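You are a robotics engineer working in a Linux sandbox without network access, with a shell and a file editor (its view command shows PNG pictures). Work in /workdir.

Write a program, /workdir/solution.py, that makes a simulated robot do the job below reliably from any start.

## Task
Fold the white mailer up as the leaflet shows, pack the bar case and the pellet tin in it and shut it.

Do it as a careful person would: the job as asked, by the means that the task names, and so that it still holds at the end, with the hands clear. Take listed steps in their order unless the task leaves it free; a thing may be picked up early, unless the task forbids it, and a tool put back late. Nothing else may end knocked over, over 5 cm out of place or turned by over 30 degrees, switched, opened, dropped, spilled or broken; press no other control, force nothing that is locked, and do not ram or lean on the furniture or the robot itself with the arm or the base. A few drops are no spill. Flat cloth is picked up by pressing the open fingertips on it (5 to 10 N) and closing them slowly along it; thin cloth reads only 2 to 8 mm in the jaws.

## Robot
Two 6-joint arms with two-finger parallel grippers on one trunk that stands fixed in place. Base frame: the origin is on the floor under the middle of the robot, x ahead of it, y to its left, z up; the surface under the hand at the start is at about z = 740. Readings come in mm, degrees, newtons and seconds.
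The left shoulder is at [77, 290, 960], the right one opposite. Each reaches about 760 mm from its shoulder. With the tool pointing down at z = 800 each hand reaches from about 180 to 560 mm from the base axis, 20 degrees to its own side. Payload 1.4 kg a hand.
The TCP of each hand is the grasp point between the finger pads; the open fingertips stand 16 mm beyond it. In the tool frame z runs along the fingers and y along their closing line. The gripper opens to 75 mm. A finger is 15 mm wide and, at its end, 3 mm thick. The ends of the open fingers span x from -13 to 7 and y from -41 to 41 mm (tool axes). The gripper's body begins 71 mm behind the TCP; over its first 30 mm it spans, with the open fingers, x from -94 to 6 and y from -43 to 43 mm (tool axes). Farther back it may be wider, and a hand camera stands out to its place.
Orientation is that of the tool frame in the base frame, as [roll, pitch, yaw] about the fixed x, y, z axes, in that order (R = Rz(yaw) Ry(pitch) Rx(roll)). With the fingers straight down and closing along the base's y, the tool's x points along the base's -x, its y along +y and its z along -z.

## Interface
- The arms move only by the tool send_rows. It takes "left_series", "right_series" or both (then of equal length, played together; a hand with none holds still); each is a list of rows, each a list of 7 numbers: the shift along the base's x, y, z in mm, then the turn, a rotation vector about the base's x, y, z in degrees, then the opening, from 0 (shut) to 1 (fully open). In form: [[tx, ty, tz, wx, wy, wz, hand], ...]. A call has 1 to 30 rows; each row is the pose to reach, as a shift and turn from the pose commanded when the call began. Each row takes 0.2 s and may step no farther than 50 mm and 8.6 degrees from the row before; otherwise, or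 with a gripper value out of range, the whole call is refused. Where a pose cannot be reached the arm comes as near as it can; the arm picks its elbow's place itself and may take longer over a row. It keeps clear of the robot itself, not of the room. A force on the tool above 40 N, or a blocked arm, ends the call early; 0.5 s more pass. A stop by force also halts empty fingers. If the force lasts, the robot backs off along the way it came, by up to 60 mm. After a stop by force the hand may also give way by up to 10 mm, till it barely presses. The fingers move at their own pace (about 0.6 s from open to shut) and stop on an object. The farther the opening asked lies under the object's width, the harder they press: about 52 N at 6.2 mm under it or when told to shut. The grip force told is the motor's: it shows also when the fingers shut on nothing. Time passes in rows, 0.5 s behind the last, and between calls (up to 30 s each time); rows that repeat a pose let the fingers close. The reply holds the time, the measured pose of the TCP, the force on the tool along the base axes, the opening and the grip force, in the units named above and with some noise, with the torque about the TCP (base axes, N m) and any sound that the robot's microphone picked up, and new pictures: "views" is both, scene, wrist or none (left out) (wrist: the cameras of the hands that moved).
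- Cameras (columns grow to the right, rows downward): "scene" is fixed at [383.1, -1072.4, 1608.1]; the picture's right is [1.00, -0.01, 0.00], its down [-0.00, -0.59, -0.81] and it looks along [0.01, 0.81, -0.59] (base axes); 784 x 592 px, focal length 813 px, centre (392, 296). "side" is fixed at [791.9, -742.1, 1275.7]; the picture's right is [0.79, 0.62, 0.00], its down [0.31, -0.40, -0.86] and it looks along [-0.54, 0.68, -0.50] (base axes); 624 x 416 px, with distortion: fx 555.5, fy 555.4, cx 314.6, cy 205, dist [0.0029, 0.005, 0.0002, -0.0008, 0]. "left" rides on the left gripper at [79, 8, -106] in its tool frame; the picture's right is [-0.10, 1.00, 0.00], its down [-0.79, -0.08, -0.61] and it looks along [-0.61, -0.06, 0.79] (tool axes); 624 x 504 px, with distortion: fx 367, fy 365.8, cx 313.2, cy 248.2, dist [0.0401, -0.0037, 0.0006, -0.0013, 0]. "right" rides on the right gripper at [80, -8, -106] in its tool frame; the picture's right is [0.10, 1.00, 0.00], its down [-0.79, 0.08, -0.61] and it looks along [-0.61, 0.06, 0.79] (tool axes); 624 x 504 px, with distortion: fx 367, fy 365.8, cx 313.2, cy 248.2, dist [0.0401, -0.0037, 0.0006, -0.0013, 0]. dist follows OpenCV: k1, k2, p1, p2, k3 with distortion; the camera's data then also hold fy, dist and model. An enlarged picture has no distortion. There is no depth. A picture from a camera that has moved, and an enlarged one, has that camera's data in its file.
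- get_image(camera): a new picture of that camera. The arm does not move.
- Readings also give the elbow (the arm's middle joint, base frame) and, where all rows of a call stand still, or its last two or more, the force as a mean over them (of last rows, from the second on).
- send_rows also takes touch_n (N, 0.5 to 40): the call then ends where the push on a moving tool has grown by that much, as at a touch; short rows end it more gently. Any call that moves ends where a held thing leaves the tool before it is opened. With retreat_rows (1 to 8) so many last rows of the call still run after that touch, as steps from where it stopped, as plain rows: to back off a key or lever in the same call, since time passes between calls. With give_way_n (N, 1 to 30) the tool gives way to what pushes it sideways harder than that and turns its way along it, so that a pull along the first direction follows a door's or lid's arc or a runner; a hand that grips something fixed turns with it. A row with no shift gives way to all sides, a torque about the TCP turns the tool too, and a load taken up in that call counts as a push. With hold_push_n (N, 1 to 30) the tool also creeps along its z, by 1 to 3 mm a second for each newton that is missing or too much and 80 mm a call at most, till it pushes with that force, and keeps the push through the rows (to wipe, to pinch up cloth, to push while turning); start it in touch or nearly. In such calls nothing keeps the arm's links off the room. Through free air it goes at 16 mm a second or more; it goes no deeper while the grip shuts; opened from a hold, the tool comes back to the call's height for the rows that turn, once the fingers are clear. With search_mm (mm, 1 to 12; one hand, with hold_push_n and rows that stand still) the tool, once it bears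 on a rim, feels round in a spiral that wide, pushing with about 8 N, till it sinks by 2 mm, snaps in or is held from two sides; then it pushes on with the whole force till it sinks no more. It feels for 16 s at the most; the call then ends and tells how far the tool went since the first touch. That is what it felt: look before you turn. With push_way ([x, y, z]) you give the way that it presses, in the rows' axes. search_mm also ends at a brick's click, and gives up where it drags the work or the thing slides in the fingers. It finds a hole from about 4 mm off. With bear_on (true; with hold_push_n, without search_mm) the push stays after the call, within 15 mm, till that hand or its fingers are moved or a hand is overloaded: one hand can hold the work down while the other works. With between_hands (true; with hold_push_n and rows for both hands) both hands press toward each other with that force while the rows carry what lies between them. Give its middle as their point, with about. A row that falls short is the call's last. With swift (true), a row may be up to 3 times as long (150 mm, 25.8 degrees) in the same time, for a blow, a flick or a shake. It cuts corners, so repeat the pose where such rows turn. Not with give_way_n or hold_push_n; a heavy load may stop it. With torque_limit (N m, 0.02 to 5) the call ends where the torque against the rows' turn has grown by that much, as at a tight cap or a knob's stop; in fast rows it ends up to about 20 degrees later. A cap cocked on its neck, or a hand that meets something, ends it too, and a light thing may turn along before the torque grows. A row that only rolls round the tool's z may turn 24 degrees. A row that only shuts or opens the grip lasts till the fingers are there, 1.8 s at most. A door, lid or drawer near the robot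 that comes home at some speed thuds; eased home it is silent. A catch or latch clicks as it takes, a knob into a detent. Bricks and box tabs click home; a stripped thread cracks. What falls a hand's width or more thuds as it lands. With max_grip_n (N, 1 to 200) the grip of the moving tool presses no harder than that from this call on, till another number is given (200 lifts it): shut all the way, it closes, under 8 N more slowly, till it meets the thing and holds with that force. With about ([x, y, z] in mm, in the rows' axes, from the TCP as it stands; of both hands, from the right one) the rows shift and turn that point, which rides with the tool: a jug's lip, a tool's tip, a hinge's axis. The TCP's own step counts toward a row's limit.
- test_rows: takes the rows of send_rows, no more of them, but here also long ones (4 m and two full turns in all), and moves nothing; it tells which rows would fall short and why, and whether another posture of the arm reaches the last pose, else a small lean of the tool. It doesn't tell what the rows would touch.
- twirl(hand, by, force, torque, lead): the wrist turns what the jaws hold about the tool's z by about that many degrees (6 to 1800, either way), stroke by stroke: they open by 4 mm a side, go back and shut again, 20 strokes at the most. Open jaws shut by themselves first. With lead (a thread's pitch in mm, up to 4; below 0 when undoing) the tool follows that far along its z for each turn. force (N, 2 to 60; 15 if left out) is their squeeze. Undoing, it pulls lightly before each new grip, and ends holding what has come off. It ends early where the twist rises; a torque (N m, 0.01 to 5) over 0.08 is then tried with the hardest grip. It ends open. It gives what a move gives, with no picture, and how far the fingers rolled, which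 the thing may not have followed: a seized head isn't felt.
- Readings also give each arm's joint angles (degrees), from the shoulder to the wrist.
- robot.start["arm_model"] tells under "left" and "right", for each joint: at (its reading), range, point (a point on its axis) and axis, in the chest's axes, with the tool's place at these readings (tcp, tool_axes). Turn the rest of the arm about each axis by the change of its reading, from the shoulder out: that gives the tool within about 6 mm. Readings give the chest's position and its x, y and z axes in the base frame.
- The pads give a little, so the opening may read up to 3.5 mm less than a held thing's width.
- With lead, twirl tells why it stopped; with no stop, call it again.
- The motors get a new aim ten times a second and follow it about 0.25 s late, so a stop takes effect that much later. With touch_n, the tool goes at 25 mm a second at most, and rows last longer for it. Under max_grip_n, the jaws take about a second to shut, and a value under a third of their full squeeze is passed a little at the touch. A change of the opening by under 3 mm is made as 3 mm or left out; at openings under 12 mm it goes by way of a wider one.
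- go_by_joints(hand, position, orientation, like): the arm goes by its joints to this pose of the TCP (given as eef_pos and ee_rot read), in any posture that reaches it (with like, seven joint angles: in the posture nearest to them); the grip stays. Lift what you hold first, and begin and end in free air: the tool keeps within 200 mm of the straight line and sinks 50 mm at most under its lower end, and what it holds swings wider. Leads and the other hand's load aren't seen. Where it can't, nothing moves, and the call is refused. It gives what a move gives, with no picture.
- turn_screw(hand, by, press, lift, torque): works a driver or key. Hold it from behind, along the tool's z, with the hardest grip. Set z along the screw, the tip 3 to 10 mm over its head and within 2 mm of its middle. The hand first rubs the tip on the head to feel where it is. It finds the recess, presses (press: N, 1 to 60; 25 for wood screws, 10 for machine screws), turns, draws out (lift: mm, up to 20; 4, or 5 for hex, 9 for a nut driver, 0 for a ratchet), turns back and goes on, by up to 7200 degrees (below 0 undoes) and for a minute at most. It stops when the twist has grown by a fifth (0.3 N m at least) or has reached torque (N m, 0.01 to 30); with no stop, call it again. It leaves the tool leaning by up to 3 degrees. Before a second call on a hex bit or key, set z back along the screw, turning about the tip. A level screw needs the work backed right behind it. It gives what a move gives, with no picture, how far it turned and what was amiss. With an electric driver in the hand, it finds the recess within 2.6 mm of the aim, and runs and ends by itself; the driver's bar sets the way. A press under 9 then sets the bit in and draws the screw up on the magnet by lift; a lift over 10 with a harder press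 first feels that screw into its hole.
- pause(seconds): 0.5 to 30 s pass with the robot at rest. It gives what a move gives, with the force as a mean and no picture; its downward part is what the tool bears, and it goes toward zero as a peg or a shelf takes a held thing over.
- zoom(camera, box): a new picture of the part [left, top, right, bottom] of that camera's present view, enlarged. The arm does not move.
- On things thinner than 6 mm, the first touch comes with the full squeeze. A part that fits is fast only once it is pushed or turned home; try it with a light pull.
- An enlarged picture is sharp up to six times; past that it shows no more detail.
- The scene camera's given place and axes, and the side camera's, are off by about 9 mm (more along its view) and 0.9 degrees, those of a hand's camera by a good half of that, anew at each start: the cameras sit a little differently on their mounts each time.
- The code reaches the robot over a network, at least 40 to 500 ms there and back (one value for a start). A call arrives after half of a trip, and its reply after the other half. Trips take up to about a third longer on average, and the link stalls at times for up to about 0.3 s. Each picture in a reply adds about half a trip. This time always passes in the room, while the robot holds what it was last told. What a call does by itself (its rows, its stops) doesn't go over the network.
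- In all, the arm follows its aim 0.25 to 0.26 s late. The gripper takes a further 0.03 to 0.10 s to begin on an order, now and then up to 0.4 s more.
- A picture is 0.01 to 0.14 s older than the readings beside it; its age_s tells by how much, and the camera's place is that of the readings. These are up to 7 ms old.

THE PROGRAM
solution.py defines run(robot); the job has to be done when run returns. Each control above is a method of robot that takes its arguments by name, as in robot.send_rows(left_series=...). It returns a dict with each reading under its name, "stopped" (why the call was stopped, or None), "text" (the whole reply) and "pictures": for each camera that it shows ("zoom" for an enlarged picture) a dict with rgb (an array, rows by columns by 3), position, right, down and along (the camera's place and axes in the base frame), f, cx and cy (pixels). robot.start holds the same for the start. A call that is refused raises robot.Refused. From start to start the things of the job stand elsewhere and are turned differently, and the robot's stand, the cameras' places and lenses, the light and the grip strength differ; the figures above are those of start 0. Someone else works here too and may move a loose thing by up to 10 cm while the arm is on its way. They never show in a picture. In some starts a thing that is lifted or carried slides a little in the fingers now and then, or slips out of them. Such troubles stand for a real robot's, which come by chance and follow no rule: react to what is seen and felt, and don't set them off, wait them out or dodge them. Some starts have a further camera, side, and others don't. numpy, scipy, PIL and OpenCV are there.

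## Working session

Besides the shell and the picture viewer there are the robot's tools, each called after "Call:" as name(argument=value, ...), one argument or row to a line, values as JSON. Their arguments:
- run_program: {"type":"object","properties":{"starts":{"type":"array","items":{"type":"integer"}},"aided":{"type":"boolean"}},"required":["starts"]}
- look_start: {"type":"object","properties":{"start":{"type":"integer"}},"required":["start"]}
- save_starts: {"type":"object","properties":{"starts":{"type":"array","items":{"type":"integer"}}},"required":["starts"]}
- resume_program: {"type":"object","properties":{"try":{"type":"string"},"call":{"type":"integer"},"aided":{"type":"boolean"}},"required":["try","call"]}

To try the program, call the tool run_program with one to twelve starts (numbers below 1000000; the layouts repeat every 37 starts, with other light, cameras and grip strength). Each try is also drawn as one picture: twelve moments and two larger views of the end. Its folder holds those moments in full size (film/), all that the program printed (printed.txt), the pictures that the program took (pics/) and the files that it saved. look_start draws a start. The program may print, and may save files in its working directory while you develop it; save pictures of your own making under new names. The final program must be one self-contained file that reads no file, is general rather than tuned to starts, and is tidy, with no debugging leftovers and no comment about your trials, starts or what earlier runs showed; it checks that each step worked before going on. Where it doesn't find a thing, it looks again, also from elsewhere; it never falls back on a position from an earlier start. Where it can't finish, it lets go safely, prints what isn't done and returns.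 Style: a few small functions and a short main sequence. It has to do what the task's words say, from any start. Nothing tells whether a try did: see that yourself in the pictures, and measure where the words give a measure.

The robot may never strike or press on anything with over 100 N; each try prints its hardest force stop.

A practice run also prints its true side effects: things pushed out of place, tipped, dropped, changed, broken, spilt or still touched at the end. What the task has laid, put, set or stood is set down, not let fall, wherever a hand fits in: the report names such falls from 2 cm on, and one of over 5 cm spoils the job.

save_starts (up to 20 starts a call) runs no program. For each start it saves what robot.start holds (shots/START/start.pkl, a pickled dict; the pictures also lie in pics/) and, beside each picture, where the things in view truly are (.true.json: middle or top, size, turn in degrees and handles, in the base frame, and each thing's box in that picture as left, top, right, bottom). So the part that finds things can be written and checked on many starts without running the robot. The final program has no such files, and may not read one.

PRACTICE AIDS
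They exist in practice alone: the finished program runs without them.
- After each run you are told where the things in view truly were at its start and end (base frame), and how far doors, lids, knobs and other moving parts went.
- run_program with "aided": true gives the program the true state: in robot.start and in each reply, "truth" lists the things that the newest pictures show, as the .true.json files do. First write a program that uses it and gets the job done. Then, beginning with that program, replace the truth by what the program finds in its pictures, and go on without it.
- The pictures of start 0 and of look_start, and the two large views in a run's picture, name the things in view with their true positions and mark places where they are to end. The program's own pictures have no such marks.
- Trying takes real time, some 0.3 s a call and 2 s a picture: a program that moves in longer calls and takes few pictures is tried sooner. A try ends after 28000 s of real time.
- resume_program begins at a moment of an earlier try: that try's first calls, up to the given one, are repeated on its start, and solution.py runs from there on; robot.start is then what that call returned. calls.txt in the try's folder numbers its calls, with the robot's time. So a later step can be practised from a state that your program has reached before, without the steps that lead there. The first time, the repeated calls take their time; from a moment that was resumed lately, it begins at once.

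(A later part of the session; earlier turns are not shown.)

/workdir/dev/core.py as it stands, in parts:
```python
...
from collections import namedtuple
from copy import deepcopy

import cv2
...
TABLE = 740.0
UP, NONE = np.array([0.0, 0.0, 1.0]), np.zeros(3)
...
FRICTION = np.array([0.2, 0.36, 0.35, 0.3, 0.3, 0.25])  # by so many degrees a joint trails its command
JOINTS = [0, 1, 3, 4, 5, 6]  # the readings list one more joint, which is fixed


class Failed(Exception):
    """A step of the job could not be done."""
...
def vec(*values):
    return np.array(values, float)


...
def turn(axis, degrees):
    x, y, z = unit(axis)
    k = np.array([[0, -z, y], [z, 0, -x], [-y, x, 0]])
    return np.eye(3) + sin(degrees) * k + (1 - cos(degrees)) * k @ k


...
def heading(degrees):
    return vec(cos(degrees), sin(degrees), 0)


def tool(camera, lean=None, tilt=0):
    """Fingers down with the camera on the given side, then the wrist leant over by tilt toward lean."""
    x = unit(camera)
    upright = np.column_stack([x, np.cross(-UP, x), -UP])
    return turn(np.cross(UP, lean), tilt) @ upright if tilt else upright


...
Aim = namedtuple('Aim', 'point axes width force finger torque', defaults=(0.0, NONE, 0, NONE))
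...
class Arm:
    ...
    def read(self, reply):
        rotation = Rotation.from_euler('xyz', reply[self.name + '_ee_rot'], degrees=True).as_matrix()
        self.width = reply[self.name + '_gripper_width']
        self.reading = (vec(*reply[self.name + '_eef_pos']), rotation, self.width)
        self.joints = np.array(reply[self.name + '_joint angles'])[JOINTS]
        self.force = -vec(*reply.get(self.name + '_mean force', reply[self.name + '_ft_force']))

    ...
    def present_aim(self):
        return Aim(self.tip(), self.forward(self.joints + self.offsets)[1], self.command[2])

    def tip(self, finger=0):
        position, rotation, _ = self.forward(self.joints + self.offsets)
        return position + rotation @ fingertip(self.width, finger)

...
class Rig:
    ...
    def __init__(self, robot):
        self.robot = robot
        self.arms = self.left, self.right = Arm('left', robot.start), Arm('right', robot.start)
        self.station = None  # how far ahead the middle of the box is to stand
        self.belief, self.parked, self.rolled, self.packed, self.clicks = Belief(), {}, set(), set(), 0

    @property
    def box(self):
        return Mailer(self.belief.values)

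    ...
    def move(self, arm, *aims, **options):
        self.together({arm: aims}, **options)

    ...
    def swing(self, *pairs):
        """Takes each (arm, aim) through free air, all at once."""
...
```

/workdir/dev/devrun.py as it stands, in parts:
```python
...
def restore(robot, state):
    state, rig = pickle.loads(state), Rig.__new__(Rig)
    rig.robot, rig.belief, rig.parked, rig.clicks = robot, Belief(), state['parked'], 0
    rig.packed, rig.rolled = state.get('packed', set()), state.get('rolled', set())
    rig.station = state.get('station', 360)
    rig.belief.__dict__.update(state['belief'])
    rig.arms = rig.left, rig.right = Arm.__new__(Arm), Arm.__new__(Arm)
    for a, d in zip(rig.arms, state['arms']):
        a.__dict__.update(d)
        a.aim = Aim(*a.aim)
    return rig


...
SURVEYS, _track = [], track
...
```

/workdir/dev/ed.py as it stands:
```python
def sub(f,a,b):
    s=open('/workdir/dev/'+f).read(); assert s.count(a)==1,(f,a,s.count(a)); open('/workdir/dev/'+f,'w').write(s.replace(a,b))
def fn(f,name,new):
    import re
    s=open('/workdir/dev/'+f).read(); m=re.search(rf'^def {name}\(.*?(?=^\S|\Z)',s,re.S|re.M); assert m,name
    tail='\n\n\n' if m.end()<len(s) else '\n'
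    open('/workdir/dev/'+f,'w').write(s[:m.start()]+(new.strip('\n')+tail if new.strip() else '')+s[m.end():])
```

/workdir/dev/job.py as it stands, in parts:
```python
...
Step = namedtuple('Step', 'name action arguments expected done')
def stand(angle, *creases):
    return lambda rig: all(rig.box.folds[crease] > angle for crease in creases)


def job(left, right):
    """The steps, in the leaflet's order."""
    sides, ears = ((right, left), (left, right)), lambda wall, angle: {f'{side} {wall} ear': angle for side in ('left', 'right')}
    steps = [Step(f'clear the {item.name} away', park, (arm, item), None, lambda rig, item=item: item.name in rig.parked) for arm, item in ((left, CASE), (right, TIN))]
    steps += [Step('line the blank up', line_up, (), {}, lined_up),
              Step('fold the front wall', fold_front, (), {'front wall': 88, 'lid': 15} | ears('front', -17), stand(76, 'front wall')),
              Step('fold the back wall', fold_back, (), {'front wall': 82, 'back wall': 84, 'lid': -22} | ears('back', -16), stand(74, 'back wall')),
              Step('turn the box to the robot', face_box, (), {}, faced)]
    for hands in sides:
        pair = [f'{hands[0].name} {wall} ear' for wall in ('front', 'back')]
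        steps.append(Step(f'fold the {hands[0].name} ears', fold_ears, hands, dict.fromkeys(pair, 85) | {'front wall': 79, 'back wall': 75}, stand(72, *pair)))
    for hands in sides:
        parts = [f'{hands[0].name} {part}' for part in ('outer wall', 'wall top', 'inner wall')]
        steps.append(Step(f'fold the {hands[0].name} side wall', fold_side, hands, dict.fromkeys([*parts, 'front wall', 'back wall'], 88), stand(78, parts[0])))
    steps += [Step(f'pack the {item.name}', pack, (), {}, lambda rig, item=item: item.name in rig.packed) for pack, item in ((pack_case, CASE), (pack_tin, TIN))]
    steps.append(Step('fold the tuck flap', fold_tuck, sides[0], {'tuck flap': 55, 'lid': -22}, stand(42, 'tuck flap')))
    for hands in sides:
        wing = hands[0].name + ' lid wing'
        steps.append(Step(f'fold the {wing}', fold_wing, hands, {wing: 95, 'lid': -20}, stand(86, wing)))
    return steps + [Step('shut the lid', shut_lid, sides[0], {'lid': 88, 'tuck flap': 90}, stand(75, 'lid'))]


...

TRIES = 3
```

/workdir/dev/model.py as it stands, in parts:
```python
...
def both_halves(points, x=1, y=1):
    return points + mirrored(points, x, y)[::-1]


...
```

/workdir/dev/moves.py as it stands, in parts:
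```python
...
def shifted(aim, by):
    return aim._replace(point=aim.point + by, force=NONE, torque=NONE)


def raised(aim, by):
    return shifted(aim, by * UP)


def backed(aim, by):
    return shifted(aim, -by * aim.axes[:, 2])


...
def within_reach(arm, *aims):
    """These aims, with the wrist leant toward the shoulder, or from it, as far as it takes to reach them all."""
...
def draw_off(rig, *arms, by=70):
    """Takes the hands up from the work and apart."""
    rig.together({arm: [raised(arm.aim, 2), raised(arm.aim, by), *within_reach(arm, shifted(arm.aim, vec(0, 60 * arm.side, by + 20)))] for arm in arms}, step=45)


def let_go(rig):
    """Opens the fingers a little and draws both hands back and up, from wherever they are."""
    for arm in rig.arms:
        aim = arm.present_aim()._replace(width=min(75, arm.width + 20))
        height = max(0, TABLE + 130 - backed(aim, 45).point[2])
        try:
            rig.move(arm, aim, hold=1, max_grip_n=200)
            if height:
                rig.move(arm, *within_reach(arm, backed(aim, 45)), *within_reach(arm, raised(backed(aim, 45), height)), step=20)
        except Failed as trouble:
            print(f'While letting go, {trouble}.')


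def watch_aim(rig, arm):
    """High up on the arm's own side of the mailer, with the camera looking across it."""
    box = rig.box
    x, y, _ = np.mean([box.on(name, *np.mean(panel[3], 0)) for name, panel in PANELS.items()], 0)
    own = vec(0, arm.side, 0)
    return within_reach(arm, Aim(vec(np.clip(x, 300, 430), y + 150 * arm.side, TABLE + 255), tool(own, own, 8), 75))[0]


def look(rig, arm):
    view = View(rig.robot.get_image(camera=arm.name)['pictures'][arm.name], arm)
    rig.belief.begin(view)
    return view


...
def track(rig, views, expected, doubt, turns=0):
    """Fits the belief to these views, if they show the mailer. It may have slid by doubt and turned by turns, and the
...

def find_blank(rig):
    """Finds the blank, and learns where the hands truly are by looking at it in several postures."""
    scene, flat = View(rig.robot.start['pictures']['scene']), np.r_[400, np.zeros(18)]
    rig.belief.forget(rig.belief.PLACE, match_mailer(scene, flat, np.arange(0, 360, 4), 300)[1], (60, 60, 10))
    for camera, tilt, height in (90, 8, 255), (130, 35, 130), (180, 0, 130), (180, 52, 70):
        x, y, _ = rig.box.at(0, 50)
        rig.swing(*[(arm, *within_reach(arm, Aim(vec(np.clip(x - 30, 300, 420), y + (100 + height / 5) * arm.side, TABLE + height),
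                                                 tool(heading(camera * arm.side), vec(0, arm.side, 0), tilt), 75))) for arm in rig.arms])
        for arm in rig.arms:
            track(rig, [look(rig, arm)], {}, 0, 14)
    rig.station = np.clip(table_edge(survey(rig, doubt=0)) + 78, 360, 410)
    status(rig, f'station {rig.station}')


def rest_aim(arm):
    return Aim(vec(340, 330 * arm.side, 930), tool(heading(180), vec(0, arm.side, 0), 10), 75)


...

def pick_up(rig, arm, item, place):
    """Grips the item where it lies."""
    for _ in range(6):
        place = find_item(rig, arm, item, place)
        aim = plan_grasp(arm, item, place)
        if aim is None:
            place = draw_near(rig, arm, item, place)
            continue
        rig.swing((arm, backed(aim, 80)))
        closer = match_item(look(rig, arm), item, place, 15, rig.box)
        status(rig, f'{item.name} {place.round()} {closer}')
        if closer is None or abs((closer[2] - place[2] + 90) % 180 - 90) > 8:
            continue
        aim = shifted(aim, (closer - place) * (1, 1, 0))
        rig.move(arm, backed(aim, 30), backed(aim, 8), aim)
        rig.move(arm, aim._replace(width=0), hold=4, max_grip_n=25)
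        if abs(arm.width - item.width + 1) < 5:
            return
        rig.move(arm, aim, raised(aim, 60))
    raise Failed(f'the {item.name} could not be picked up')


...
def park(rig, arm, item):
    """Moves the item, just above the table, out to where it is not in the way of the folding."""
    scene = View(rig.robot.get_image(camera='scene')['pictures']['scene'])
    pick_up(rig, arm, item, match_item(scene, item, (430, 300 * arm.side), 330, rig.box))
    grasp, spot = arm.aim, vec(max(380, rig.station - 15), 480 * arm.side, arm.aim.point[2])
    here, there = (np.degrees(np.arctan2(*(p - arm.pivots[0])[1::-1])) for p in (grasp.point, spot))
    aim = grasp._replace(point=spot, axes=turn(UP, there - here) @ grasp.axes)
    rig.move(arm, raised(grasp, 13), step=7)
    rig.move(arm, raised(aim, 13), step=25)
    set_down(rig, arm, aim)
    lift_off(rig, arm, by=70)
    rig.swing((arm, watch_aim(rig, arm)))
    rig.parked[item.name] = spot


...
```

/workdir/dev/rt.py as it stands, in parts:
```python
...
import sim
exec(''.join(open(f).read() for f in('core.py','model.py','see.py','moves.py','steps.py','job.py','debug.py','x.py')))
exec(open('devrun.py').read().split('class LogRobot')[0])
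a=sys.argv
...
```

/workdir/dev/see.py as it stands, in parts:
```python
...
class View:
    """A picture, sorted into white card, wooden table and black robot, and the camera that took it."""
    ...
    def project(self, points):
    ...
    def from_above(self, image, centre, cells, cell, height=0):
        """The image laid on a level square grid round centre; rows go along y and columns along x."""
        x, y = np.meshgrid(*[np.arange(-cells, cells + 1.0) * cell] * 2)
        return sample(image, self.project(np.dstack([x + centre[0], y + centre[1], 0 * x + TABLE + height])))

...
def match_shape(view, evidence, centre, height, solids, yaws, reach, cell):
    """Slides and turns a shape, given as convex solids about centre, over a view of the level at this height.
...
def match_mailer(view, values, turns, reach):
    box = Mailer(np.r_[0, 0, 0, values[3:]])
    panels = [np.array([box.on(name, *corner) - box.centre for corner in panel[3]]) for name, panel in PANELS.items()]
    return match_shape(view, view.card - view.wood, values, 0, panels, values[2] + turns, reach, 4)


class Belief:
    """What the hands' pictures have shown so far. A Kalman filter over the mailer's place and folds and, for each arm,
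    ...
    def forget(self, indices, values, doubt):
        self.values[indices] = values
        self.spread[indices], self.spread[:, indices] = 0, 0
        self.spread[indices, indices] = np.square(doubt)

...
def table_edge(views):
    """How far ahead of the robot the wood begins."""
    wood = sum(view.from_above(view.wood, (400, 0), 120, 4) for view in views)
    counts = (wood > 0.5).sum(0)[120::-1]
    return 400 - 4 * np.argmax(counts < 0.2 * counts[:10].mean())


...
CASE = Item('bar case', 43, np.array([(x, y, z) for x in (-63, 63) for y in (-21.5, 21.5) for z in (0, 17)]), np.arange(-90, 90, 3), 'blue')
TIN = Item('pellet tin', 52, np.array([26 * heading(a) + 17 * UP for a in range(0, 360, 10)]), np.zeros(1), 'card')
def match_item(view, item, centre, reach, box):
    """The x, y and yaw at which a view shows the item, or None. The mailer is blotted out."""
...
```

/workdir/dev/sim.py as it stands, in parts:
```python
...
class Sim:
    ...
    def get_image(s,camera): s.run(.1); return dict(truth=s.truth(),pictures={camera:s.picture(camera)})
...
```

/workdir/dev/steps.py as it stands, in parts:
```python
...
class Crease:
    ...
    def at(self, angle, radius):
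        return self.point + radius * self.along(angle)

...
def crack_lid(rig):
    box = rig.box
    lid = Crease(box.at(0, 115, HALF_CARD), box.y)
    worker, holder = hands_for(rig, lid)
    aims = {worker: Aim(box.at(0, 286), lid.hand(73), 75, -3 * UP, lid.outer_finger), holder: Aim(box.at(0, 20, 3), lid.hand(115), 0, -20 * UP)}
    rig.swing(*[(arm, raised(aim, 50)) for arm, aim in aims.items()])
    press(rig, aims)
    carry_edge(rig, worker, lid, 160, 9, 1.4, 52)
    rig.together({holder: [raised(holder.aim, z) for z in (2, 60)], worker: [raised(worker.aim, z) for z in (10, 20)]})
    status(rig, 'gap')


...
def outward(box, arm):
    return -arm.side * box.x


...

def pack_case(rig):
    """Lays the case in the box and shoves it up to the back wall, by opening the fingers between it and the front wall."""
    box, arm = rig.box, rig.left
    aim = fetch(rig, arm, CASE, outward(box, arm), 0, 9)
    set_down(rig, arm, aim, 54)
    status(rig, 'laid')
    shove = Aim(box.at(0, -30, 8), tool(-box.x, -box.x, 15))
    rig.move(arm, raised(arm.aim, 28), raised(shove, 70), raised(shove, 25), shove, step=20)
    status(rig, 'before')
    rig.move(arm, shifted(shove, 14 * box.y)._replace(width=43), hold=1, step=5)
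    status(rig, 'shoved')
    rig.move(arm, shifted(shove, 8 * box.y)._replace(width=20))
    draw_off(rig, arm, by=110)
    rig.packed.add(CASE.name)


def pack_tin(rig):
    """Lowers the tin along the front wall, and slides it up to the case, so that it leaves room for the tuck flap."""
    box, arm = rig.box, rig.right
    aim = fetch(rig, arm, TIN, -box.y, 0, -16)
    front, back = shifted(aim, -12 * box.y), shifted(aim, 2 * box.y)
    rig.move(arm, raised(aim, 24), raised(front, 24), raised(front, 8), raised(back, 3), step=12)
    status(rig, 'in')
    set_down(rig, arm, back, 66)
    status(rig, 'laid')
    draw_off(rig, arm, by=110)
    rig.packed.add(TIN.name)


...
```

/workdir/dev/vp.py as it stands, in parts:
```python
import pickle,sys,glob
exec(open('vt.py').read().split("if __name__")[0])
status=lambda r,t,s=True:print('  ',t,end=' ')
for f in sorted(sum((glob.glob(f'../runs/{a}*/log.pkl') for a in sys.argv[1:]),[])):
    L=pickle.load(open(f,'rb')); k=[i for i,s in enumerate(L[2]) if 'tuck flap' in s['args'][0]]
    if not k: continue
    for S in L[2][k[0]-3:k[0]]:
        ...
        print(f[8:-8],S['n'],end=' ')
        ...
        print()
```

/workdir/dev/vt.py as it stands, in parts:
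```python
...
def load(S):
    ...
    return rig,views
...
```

```bash
cd /workdir/dev; export OMP_NUM_THREADS=1; python3 - <<'E'
from ed import *
fn('see.py','match_packed','''
def match_packed(views, item, box):
    """The x, y and yaw of the item in the box's own frame, if both views show it there alike; else None."""
    places = []
    for view in views:
        rest = 1 - cv2.morphologyEx(np.float32(view.pale > 0.3), cv2.MORPH_CLOSE, np.ones((45, 45)))
        evidence = 1 - 2 * rest
        if item is TIN:  # it differs from the shaded floor only by its brightness
            around = cv2.GaussianBlur(view.light * rest, (0, 0), 12) / (cv2.GaussianBlur(rest, (0, 0), 12) + 1e-6)
            evidence = np.clip(8 * (view.light - around), -1, 1) * rest
        opening = np.int32(view.project(np.array([box.at(x, y, 62) for x, y in both_halves([(90, -52), (90, 58)], x=-1)])))
        evidence *= cv2.fillPoly(0 * evidence, [opening], 1)
        score, place = match_shape(view, evidence, box.centre, 20, [item.solid + 3 * UP], box.yaw + item.turns[abs(item.turns) < 35], 60, 1.5)
        status(None, f'{score:.2f} {(box.axes.T @ (vec(*place[:2], 0) - box.centre))[:2].round()} {place[2] - box.yaw:.0f}')
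        if score > 0.4:
            places.append(np.r_[(place - box.centre)[:2] @ box.axes[:2, :2], place[2] - box.yaw])
    if len(places) == 2 and abs(places[0] - places[1]).max() < 12:
        return np.mean(places, 0)
''')
E
python3 vp.py 030; grep -h -o 'laid.*@p[-0-9,]*\|shoved.*@b[-0-9,]*' ../runs/030_start{0,14,25,3}/status.txt | grep -o '@[bp][-0-9,]*$' | tr '\n' ' '
```

```text
030_start0 185    0.02 [-60. -60.] -27    0.02 [ 60. -60.] 27 -> None |    0.34 [ 47. -18.] 0    0.33 [-46. -18.] 0 -> None | 
030_start0 204    0.73 [-4. 32.] 0    0.78 [-9. 32.] 0 -> [-7. 32.  0.] |    0.41 [ 46. -17.] 0    0.40 [-47. -18.] 0 -> None | 
030_start0 221    0.73 [ 6. 30.] 0    0.79 [-9. 30.] 0 -> None |    0.67 [  3. -18.] 0    0.59 [  4. -20.] 0 -> [  4. -19.   0.] | 
030_start14 188    0.02 [-59.  61.] 24    0.02 [ 59. -61.] 24 -> None |    0.32 [ 46. -19.] 0    0.29 [-45. -19.] 0 -> None | 
030_start14 207    0.78 [11. 30.] 0    0.71 [10. 31.] 0 -> [10. 31.  0.] |    0.39 [ 48. -17.] 0    0.34 [-45. -19.] 0 -> None | 
030_start14 224    0.78 [10. 30.] 0    0.73 [10. 30.] 0 -> [10. 30.  0.] |    0.66 [  4. -18.] 0    0.61 [  7. -18.] 0 -> [  6. -18.   0.] | 
030_start25 183    0.02 [-59. -61.] -30    0.01 [59. 61.] -30 -> None |    0.30 [ 44. -18.] 0    0.29 [-46. -20.] 0 -> None | 
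030_start25 202    0.74 [ 8. 31.] 0    0.74 [ 2. 31.] 0 -> [ 5. 31.  0.] |    0.40 [ 46. -17.] 0    0.36 [-45. -19.] 0 -> None | 
030_start25 219    0.75 [ 8. 30.] 0    0.76 [-7. 30.] 0 -> None |    0.71 [  4. -18.] 0    0.62 [  6. -18.] 0 -> [  5. -18.   0.] | 
030_start3 178    0.02 [-59.  61.] 27    0.02 [ 59. -61.] 27 -> None |    0.32 [ 45. -17.] 0    0.32 [-45. -20.] 0 -> None | 
030_start3 204    0.69 [ 6. 30.] 0    0.73 [-8. 30.] 0 -> None |    0.41 [ 47. -16.] 0    0.37 [-46. -19.] 0 -> None | 
030_start3 221    0.73 [ 7. 30.] 0    0.77 [-6. 30.] 0 -> None |    0.73 [  4. -17.] 0    0.65 [  5. -18.] 0 -> [  4. -17.   0.] | 
@b-3,31,11,0 @p3,-17,10 @b7,31,11,0 @p4,-16,10 @b2,31,11,0 @p5,-16,10 @b1,31,10,0 @p4,-16,10 
```

```bash
cd /workdir/dev; export OMP_NUM_THREADS=1; python3 - <<'E'
from ed import *
sub('see.py',"[item.solid + 3 * UP]","[item.solid * (1, 1, 0) + 20 * UP]")
E
python3 vp.py 030 | grep -v ' 0.0[0-9] '; python3 - <<'E'
import pickle,sys
exec(open('vt.py').read().split("if __name__")[0])
status=lambda *a:None
L=pickle.load(open(f'../runs/030_start3/log.pkl','rb')); S=[s for s in L[2] if s['n']==221][0]; rig,views=load(S); _track(rig,views,*S['args'])
cv2.imwrite('/tmp/m.png',np.hstack([np.uint8(v.from_above(im,rig.box.centre,200,.5,20)).transpose(1,0,2)[::-1,::-1] for v in views for im in (v.rgb,np.dstack([255*np.float32(v.pale>.3)]*3))])[60:340,:,::-1])
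E
```

```text
030_start0 204    0.82 [-3. 32.] 0    0.87 [-1. 32.] 0 -> [-2. 32.  0.] |    0.41 [ 46. -17.] 0    0.40 [-47. -18.] 0 -> None | 
030_start0 221    0.81 [-3. 30.] 0    0.87 [-1. 30.] 0 -> [-2. 30.  0.] |    0.67 [  3. -18.] 0    0.59 [  4. -20.] 0 -> [  4. -19.   0.] | 
030_start14 207    0.86 [ 5. 30.] 0    0.75 [10. 31.] 0 -> [ 7. 31.  0.] |    0.39 [ 48. -17.] 0    0.34 [-45. -19.] 0 -> None | 
030_start14 224    0.87 [ 4. 30.] 0    0.77 [ 8. 30.] 0 -> [ 6. 30.  0.] |    0.66 [  4. -18.] 0    0.61 [  7. -18.] 0 -> [  6. -18.   0.] | 
030_start25 202    0.84 [-1. 32.] 0    0.83 [ 2. 31.] 0 -> [ 1. 31.  0.] |    0.40 [ 46. -17.] 0    0.36 [-45. -19.] 0 -> None | 
030_start25 219    0.85 [-1. 30.] 0    0.85 [ 2. 30.] 0 -> [ 0. 30.  0.] |    0.71 [  4. -18.] 0    0.62 [  6. -18.] 0 -> [  5. -18.   0.] | 
030_start3 204    0.82 [-2. 30.] 0    0.82 [ 2. 31.] 0 -> [ 0. 31.  0.] |    0.41 [ 47. -16.] 0    0.37 [-46. -19.] 0 -> None | 
030_start3 221    0.83 [-2. 30.] 0    0.85 [ 1. 30.] 0 -> [-0. 30.  0.] |    0.73 [  4. -17.] 0    0.65 [  5. -18.] 0 -> [  4. -17.   0.] | 
```

View /tmp/m.png

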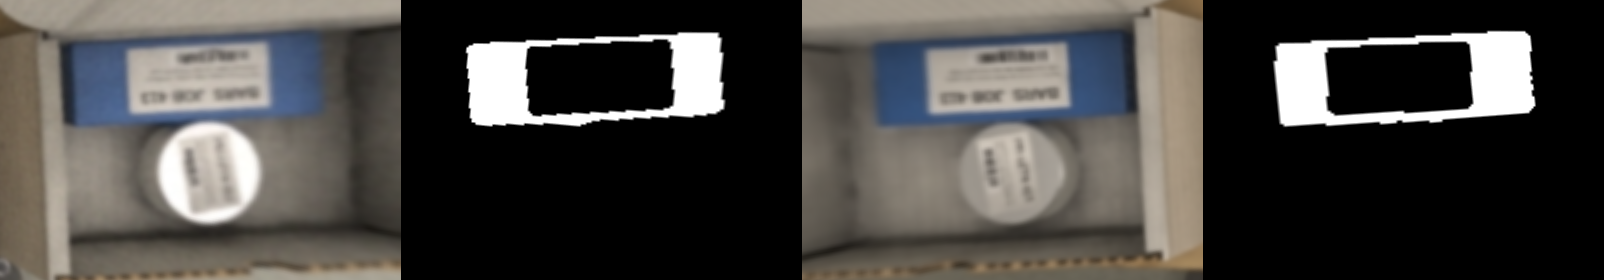

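```bash
cd /workdir/dev; export OMP_NUM_THREADS=1; python3 - <<'E'
from ed import *
sub('see.py',"""        status(None, f'{score:.2f} {(box.axes.T @ (vec(*place[:2], 0) - box.centre))[:2].round()} {place[2] - box.yaw:.0f}')
        if score > 0.4:""","        if score > 0.45:")
fn('moves.py','let_go','''
def let_go(rig):
    """Lowers what a hand carries till it rests on something, opens the fingers a little, and draws both hands back and up."""
    for arm in rig.arms:
        if arm.aim.width == 0 and arm.width > 30:
            with suppress(Failed):
                rig.move(arm, raised(arm.present_aim(), TABLE + 2 - arm.tip()[2]), step=5, touch_n=8)
        aim = arm.present_aim()._replace(width=min(75, arm.width + 20))
        height = max(0, TABLE + 130 - backed(aim, 45).point[2])
        with suppress(Failed):
            rig.move(arm, aim, hold=1, max_grip_n=200)
            if height:
                rig.move(arm, *within_reach(arm, backed(aim, 45)), *within_reach(arm, raised(backed(aim, 45), height)), step=20)
''')
sub('core.py',"from copy import deepcopy\n","from contextlib import suppress\nfrom copy import deepcopy\n")
sub('core.py',"JOINTS = [0, 1, 3, 4, 5, 6]  # the readings list one more joint, which is fixed\n","JOINTS = [0, 1, 3, 4, 5, 6]  # the readings list one more joint, which is fixed\nTRIES = 4  # for each step of the job\n")
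fn('moves.py','survey','''
def scene_view(rig):
    return View(rig.robot.get_image(camera='scene')['pictures']['scene'])


def spot_mailer(rig):
    """Finds the mailer roughly, anywhere on the table, with the scene camera."""
    shape = np.r_[400, 0, 0, rig.belief.values[3:]]
    rig.belief.forget(rig.belief.PLACE, match_mailer(scene_view(rig), shape, np.arange(0, 360, 4), 300)[1], (60, 60, 10))


def survey(rig, expected={}, doubt=10):
    """Looks at the mailer from both sides; if it is not there, seeks it from afar and looks again."""
    for _ in range(3):
        rig.swing(*[(arm, watch_aim(rig, arm)) for arm in rig.arms])
        rig.views = [look(rig, arm) for arm in rig.arms]
        if track(rig, rig.views, expected, doubt) or track(rig, rig.views, expected, 40, 90):
            return
        rig.swing(*[(arm, rest_aim(arm)) for arm in rig.arms])
        spot_mailer(rig)
    raise Failed('the mailer was lost from sight')
''')
fn('moves.py','find_blank','''
def find_blank(rig):
    """Finds the blank and the table's edge, and learns where the hands truly are by looking in several postures."""
    spot_mailer(rig)
    shown = 0
    for camera, tilt, height in (90, 8, 255), (130, 35, 130), (180, 0, 130), (180, 52, 70):
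        x, y, _ = rig.box.at(0, 50)
        rig.swing(*[(arm, *within_reach(arm, Aim(vec(np.clip(x - 30, 300, 420), y + (100 + height / 5) * arm.side, TABLE + height),
                                                 tool(heading(camera * arm.side), vec(0, arm.side, 0), tilt), 75))) for arm in rig.arms])
        shown += sum(track(rig, [look(rig, arm)], {}, 0, 14) for arm in rig.arms)
    survey(rig, doubt=0)
    if shown < 6:
        raise Failed('too few pictures showed it')
    rig.station = np.clip(table_edge(rig.views) + 78, 360, 410)
    status(rig, f'station {rig.station} shown {shown}')
''')
sub('moves.py',"""    scene = View(rig.robot.get_image(camera='scene')['pictures']['scene'])
    pick_up(rig, arm, item, match_item(scene, item,""","""    pick_up(rig, arm, item, match_item(scene_view(rig), item,""")
sub('moves.py',"""        rig.move(arm, aim._replace(width=0), hold=4, max_grip_n=25)
        if abs(arm.width - item.width + 1) < 5:
            return
        rig.move(arm, aim, raised(aim, 60))
    raise""","""        if grip_item(rig, arm, item):
            return
        rig.move(arm, aim, raised(aim, 60))
    raise""")
sub('moves.py',"def pick_up(rig, arm, item, place):",'''def holds(arm, item):
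    return abs(arm.width - item.width + 1) < 5


def grip_item(rig, arm, item):
    rig.move(arm, arm.aim._replace(width=0), hold=4, max_grip_n=25)
    return holds(arm, item)


def pick_up(rig, arm, item, place):''')
fn('moves.py','set_down','''
def set_down(rig, arm, item, aim, width=75):
    rig.move(arm, raised(aim, 6), aim._replace(force=-2 * UP), step=15)
    if not holds(arm, item):
        raise Failed('it slipped from the fingers')
    rig.move(arm, aim._replace(width=width), hold=2, max_grip_n=200)
''')
sub('moves.py',"set_down(rig, arm, aim)","set_down(rig, arm, item, aim)")
fn('steps.py','fetch','''
def regrip(rig, arm, item, camera, place):
    """Takes up the item where it lies in the box."""
    camera = turn(UP, place[2]) @ camera
    aim = Aim(rig.box.at(*place[:2], 7), tool(camera, camera, 15), item.width + 14)
    rig.swing((arm, raised(aim, 110)))
    rig.move(arm, raised(aim, 30), aim._replace(force=-UP), step=15)
    if not grip_item(rig, arm, item):
        raise Failed('the fingers missed it')
    rig.move(arm, raised(arm.aim, 24), step=8)


def fetch(rig, arm, item, camera, x, y):
    """Brings the item to above this place in the box; gives the aim that sets it down there."""
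    box, inside = rig.box, match_packed(rig.views, item, rig.box)
    rig.packed.discard(item.name)
    rig.swing(*[(each, rest_aim(each)) for each in rig.arms])
    if inside is None:
        pick_up(rig, arm, item, rig.parked[item.name])
    else:
        regrip(rig, arm, item, camera, inside)
    grasp = arm.aim
    axes = turn(UP, np.degrees(np.arctan2(*camera[1::-1]) - np.arctan2(*grasp.axes[1::-1, 0]))) @ grasp.axes
    aim = Aim(box.at(x, y, 7), axes, 0)
    if inside is None:
        beside = shifted(aim, 200 * outward(box, arm))
        rig.move(arm, raised(grasp, 13), step=7)
        rig.swing((arm, raised(beside, 12)))
        rig.move(arm, raised(beside, 78), raised(aim, 78))
    status(rig, 'fetched')
    return aim
''')
fn('steps.py','pack_case','''
def pack_case(rig, arm):
    set_down(rig, arm, CASE, fetch(rig, arm, CASE, outward(rig.box, arm), 0, 9), 54)
    rig.packed.add(CASE.name)
    status(rig, 'laid')
    draw_off(rig, arm, by=110)


def shove_case(rig, arm):
    """Shoves the case up to the back wall, by opening the fingers between it and the front wall."""
    box, out = rig.box, outward(rig.box, arm)
    shove = Aim(box.at(0, -32, 8), tool(out, out, 15))
    rig.swing((arm, raised(shove, 110)), (rig.right, rest_aim(rig.right)))
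    rig.move(arm, raised(shove, 25), shove, step=20)
    status(rig, 'before')
    rig.move(arm, shifted(shove, 16 * box.y)._replace(width=43), hold=1, step=5)
    status(rig, 'shoved')
    rig.move(arm, shifted(shove, 10 * box.y)._replace(width=20))
    draw_off(rig, arm, by=110)
''')
sub('steps.py',"def pack_tin(rig):","def pack_tin(rig, arm):")
sub('steps.py',"box, arm = rig.box, rig.right\n    aim = fetch","box = rig.box\n    aim = fetch")
sub('steps.py',"""    set_down(rig, arm, back, 66)
    status(rig, 'laid')
    draw_off(rig, arm, by=110)
    rig.packed.add(TIN.name)
""","""    set_down(rig, arm, TIN, back, 66)
    rig.packed.add(TIN.name)
    status(rig, 'laid')
    draw_off(rig, arm, by=110)
""")
sub('job.py',"""    steps += [Step(f'pack the {item.name}', pack, (), {}, lambda rig, item=item: item.name in rig.packed) for pack, item in ((pack_case, CASE), (pack_tin, TIN))]
    steps.append(Step('fold the tuck flap', fold_tuck, sides[0], {'tuck flap': 55, 'lid': -22}, stand(42, 'tuck flap')))
""","""    steps += [Step('pack the bar case', pack_case, (left,), {}, packed(CASE, 10, -4, 40)),
              Step('shove the bar case to the back', shove_case, (left,), {}, packed(CASE, 25, 28, 40)),
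              Step('pack the pellet tin', pack_tin, (right,), {}, packed(TIN, 30, -22, 40)),
              Step('fold the tuck flap', fold_tuck, sides[0], {'tuck flap': 55, 'lid': -22}, stand(42, 'tuck flap'))]
""")
sub('job.py','''def job(left''','''def packed(item, off_centre, foremost, hindmost):
    """The hand has set the item down in the box, and the pictures do not show it outside these bounds."""
    def test(rig):
        if item.name not in rig.packed:
            return False
        place = match_packed(rig.views, item, rig.box)
        status(rig, f'packed {None if place is None else place.round()}')
        return place is None or abs(place[0]) < off_centre and foremost < place[1] < hindmost
    return test


def job(left''')
sub('job.py',"""    steps = [Step(f'clear the""","""    steps = [Step('find the blank', find_blank, (), None, lambda rig: rig.station is not None)]
    steps += [Step(f'clear the""")
sub('job.py',"\n\nTRIES = 3\n","")
sub('core.py',"""        self.station = None  # how far ahead the middle of the box is to stand
        self.belief, self.parked, self.rolled, self.packed, self.clicks = Belief(), {}, set(), set(), 0
""","""        self.belief, self.views, self.clicks = Belief(), [], 0
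        self.station = None  # how far ahead the middle of the box is to stand
        self.parked, self.rolled, self.packed = {}, set(), set()
""")
sub('devrun.py',"    rig.station = state.get('station', 360)\n","    rig.station, rig.views = state.get('station', 360), []\n")
E
cat job.py | sed -n 1,70p | tail -45; grep -n "get_image\|def send_rows" sim.py | cut -c1-160
```

```text
        status(rig, f'packed {None if place is None else place.round()}')
        return place is None or abs(place[0]) < off_centre and foremost < place[1] < hindmost
    return test


def job(left, right):
    """The steps, in the leaflet's order."""
    sides, ears = ((right, left), (left, right)), lambda wall, angle: {f'{side} {wall} ear': angle for side in ('left', 'right')}
    steps = [Step('find the blank', find_blank, (), None, lambda rig: rig.station is not None)]
    steps += [Step(f'clear the {item.name} away', park, (arm, item), None, lambda rig, item=item: item.name in rig.parked) for arm, item in ((left, CASE), (right, TIN))]
    steps += [Step('line the blank up', line_up, (), {}, lined_up),
              Step('fold the front wall', fold_front, (), {'front wall': 88, 'lid': 15} | ears('front', -17), stand(76, 'front wall')),
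              Step('fold the back wall', fold_back, (), {'front wall': 82, 'back wall': 84, 'lid': -22} | ears('back', -16), stand(74, 'back wall')),
              Step('turn the box to the robot', face_box, (), {}, faced)]
    for hands in sides:
        pair = [f'{hands[0].name} {wall} ear' for wall in ('front', 'back')]
        steps.append(Step(f'fold the {hands[0].name} ears', fold_ears, hands, dict.fromkeys(pair, 85) | {'front wall': 79, 'back wall': 75}, stand(72, *pair)))
    for hands in sides:
        parts = [f'{hands[0].name} {part}' for part in ('outer wall', 'wall top', 'inner wall')]
        steps.append(Step(f'fold the {hands[0].name} side wall', fold_side, hands, dict.fromkeys([*parts, 'front wall', 'back wall'], 88), stand(78, parts[0])))
    steps += [Step('pack the bar case', pack_case, (left,), {}, packed(CASE, 10, -4, 40)),
              Step('shove the bar case to the back', shove_case, (left,), {}, packed(CASE, 25, 28, 40)),
              Step('pack the pellet tin', pack_tin, (right,), {}, packed(TIN, 30, -22, 40)),
              Step('fold the tuck flap', fold_tuck, sides[0], {'tuck flap': 55, 'lid': -22}, stand(42, 'tuck flap'))]
    for hands in sides:
        wing = hands[0].name + ' lid wing'
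        steps.append(Step(f'fold the {wing}', fold_wing, hands, {wing: 95, 'lid': -20}, stand(86, wing)))
    return steps + [Step('shut the lid', shut_lid, sides[0], {'lid': 88, 'tuck flap': 90}, stand(75, 'lid'))]


def carry_out(rig, step):
    """Does a step and looks at the outcome, again and again till it is done."""
    for _ in range(TRIES):
        try:
            step.action(rig, *step.arguments)
        except Failed as trouble:
            print(f'Trying to {step.name}, {trouble}.')
            status(rig, 'trouble')
            let_go(rig)
        if step.expected is not None:
            survey(rig, step.expected)
            status(rig, 'seen')
        if step.done(rig):
            return
    raise Failed(f'it was not possible to {step.name}')
159:    def send_rows(s,left_series=None,right_series=None,views=None,**kw):
172:    def get_image(s,camera): s.run(.1); return dict(truth=s.truth(),pictures={camera:s.picture(camera)})
173:    def zoom(s,camera,box): return s.get_image(camera)
```

```bash
cd /workdir/dev; ls -la; wc -l *.py; cat mk.py
```

```text
total 272
drwxr-xr-x  3 agent agent  4096 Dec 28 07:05 .
drwxr-xr-x 11 agent agent  4096 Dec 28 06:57 ..
-rw-r--r--  1 agent agent  4395 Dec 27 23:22 base.py
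-rw-r--r--  1 agent agent 10416 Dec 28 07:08 core.py
-rw-r--r--  1 agent agent   714 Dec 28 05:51 cp.py
-rw-r--r--  1 agent agent  2658 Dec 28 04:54 debug.py
-rw-r--r--  1 agent agent  2593 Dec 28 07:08 devrun.py
-rw-r--r--  1 agent agent   443 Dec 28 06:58 ed.py
-rw-r--r--  1 agent agent  2352 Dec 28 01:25 errfit.py
-rw-r--r--  1 agent agent  4240 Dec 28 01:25 flat.py
-rw-r--r--  1 agent agent  1446 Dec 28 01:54 fr.py
-rw-r--r--  1 agent agent  3528 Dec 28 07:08 job.py
-rw-r--r--  1 agent agent  1348 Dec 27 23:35 kin.py
-rw-r--r--  1 agent agent   483 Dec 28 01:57 lay.py
-rw-r--r--  1 agent agent   459 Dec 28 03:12 lg.py
-rw-r--r--  1 agent agent   789 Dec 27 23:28 logrobot.py
-rw-r--r--  1 agent agent   879 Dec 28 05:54 mk.py
-rwxr-xr-x  1 agent agent   105 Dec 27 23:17 mk.sh
-rw-r--r--  1 agent agent  5871 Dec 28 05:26 model.py
-rw-r--r--  1 agent agent   479 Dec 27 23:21 mont.py
-rw-r--r--  1 agent agent 13512 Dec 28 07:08 moves.py
drwxr-xr-x  2 agent agent  4096 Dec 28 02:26 old
-rw-r--r--  1 agent agent  1842 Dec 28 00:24 rect.py
-rw-r--r--  1 agent agent  1360 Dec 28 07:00 rt.py
-rw-r--r--  1 agent agent 15293 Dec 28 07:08 see.py
-rw-r--r--  1 agent agent   221 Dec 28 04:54 seq.txt
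-rw-r--r--  1 agent agent 19430 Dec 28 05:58 sim.py
-rw-r--r--  1 agent agent 24351 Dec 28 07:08 steps.py
-rw-r--r--  1 agent agent   443 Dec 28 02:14 t1.py
-rw-r--r--  1 agent agent   371 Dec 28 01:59 t2.py
-rw-r--r--  1 agent agent   197 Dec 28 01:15 t3.py
-rw-r--r--  1 agent agent   741 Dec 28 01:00 t4.py
-rw-r--r--  1 agent agent   670 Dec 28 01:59 t5.py
-rw-r--r--  1 agent agent   953 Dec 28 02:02 t6.py
-rw-r--r--  1 agent agent   471 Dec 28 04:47 t7.py
-rw-r--r--  1 agent agent   772 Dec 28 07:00 te.py
-rw-r--r--  1 agent agent  1619 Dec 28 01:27 tips.py
-rw-r--r--  1 agent agent   922 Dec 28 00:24 top.py
-rw-r--r--  1 agent agent  1572 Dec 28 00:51 truthsee.py
-rw-r--r--  1 agent agent   889 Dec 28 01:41 v1.py
-rw-r--r--  1 agent agent  2162 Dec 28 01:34 v2.py
-rw-r--r--  1 agent agent   996 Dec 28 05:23 v3.py
-rw-r--r--  1 agent agent   660 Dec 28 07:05 vp.py
-rw-r--r--  1 agent agent  1973 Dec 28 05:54 vt.py
-rw-r--r--  1 agent agent     1 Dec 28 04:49 x.py
-rw-r--r--  1 agent agent    97 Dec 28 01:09 x1.py
-rw-r--r--  1 agent agent  1920 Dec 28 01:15 x2.py
-rw-r--r--  1 agent agent   454 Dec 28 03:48 x3.py
    81 base.py
   235 core.py
    11 cp.py
    64 debug.py
    77 devrun.py
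     7 ed.py
    36 errfit.py
    57 flat.py
    26 fr.py
    63 job.py
    27 kin.py
    11 lay.py
     6 lg.py
    22 logrobot.py
     9 mk.py
   116 model.py
    10 mont.py
   295 moves.py
    24 rect.py
    22 rt.py
   248 see.py
   229 sim.py
   478 steps.py
     7 t1.py
     8 t2.py
     5 t3.py
    18 t4.py
    12 t5.py
    15 t6.py
     7 t7.py
    12 te.py
    23 tips.py
    16 top.py
    49 truthsee.py
    12 v1.py
    30 v2.py
    18 v3.py
    11 vp.py
    27 vt.py
     1 x.py
     7 x1.py
    35 x2.py
     7 x3.py
  2474 total
"""mk.py [try call] 'step; step' -> solution.py (development build)"""
import sys,pickle,base64,zlib,os,py_compile
os.chdir('/workdir/dev'); a=sys.argv[1:]
src=''.join(open(f).read() for f in('core.py','model.py','see.py','moves.py','steps.py','job.py','debug.py','devrun.py','x.py')); state,call='',0
if len(a)==3:
    call=int(a[1]); state=base64.b64encode(zlib.compress(pickle.load(open(f'../runs/{a[0]}/log.pkl','rb'))[1][call])).decode()
import re; a[-1]=re.sub(r'(\d+)\.\.(\d+)',lambda m:';'.join(f'do(rig,{i})' for i in range(int(m[1]),int(m[2])+1)),a[-1])
steps=[x.strip() for x in a[-1].split(';')]; steps=[x.replace(',R',',rig.right').replace(',L',',rig.left') if '(' in x else x+'(rig)' for x in steps]
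open('../solution.py','w').write(src+f'\nSTATE, CALL, STEPS, QUIET = {state!r}, {call}, {steps!r}, {not call}\n'); py_compile.compile('../solution.py',doraise=True)
```

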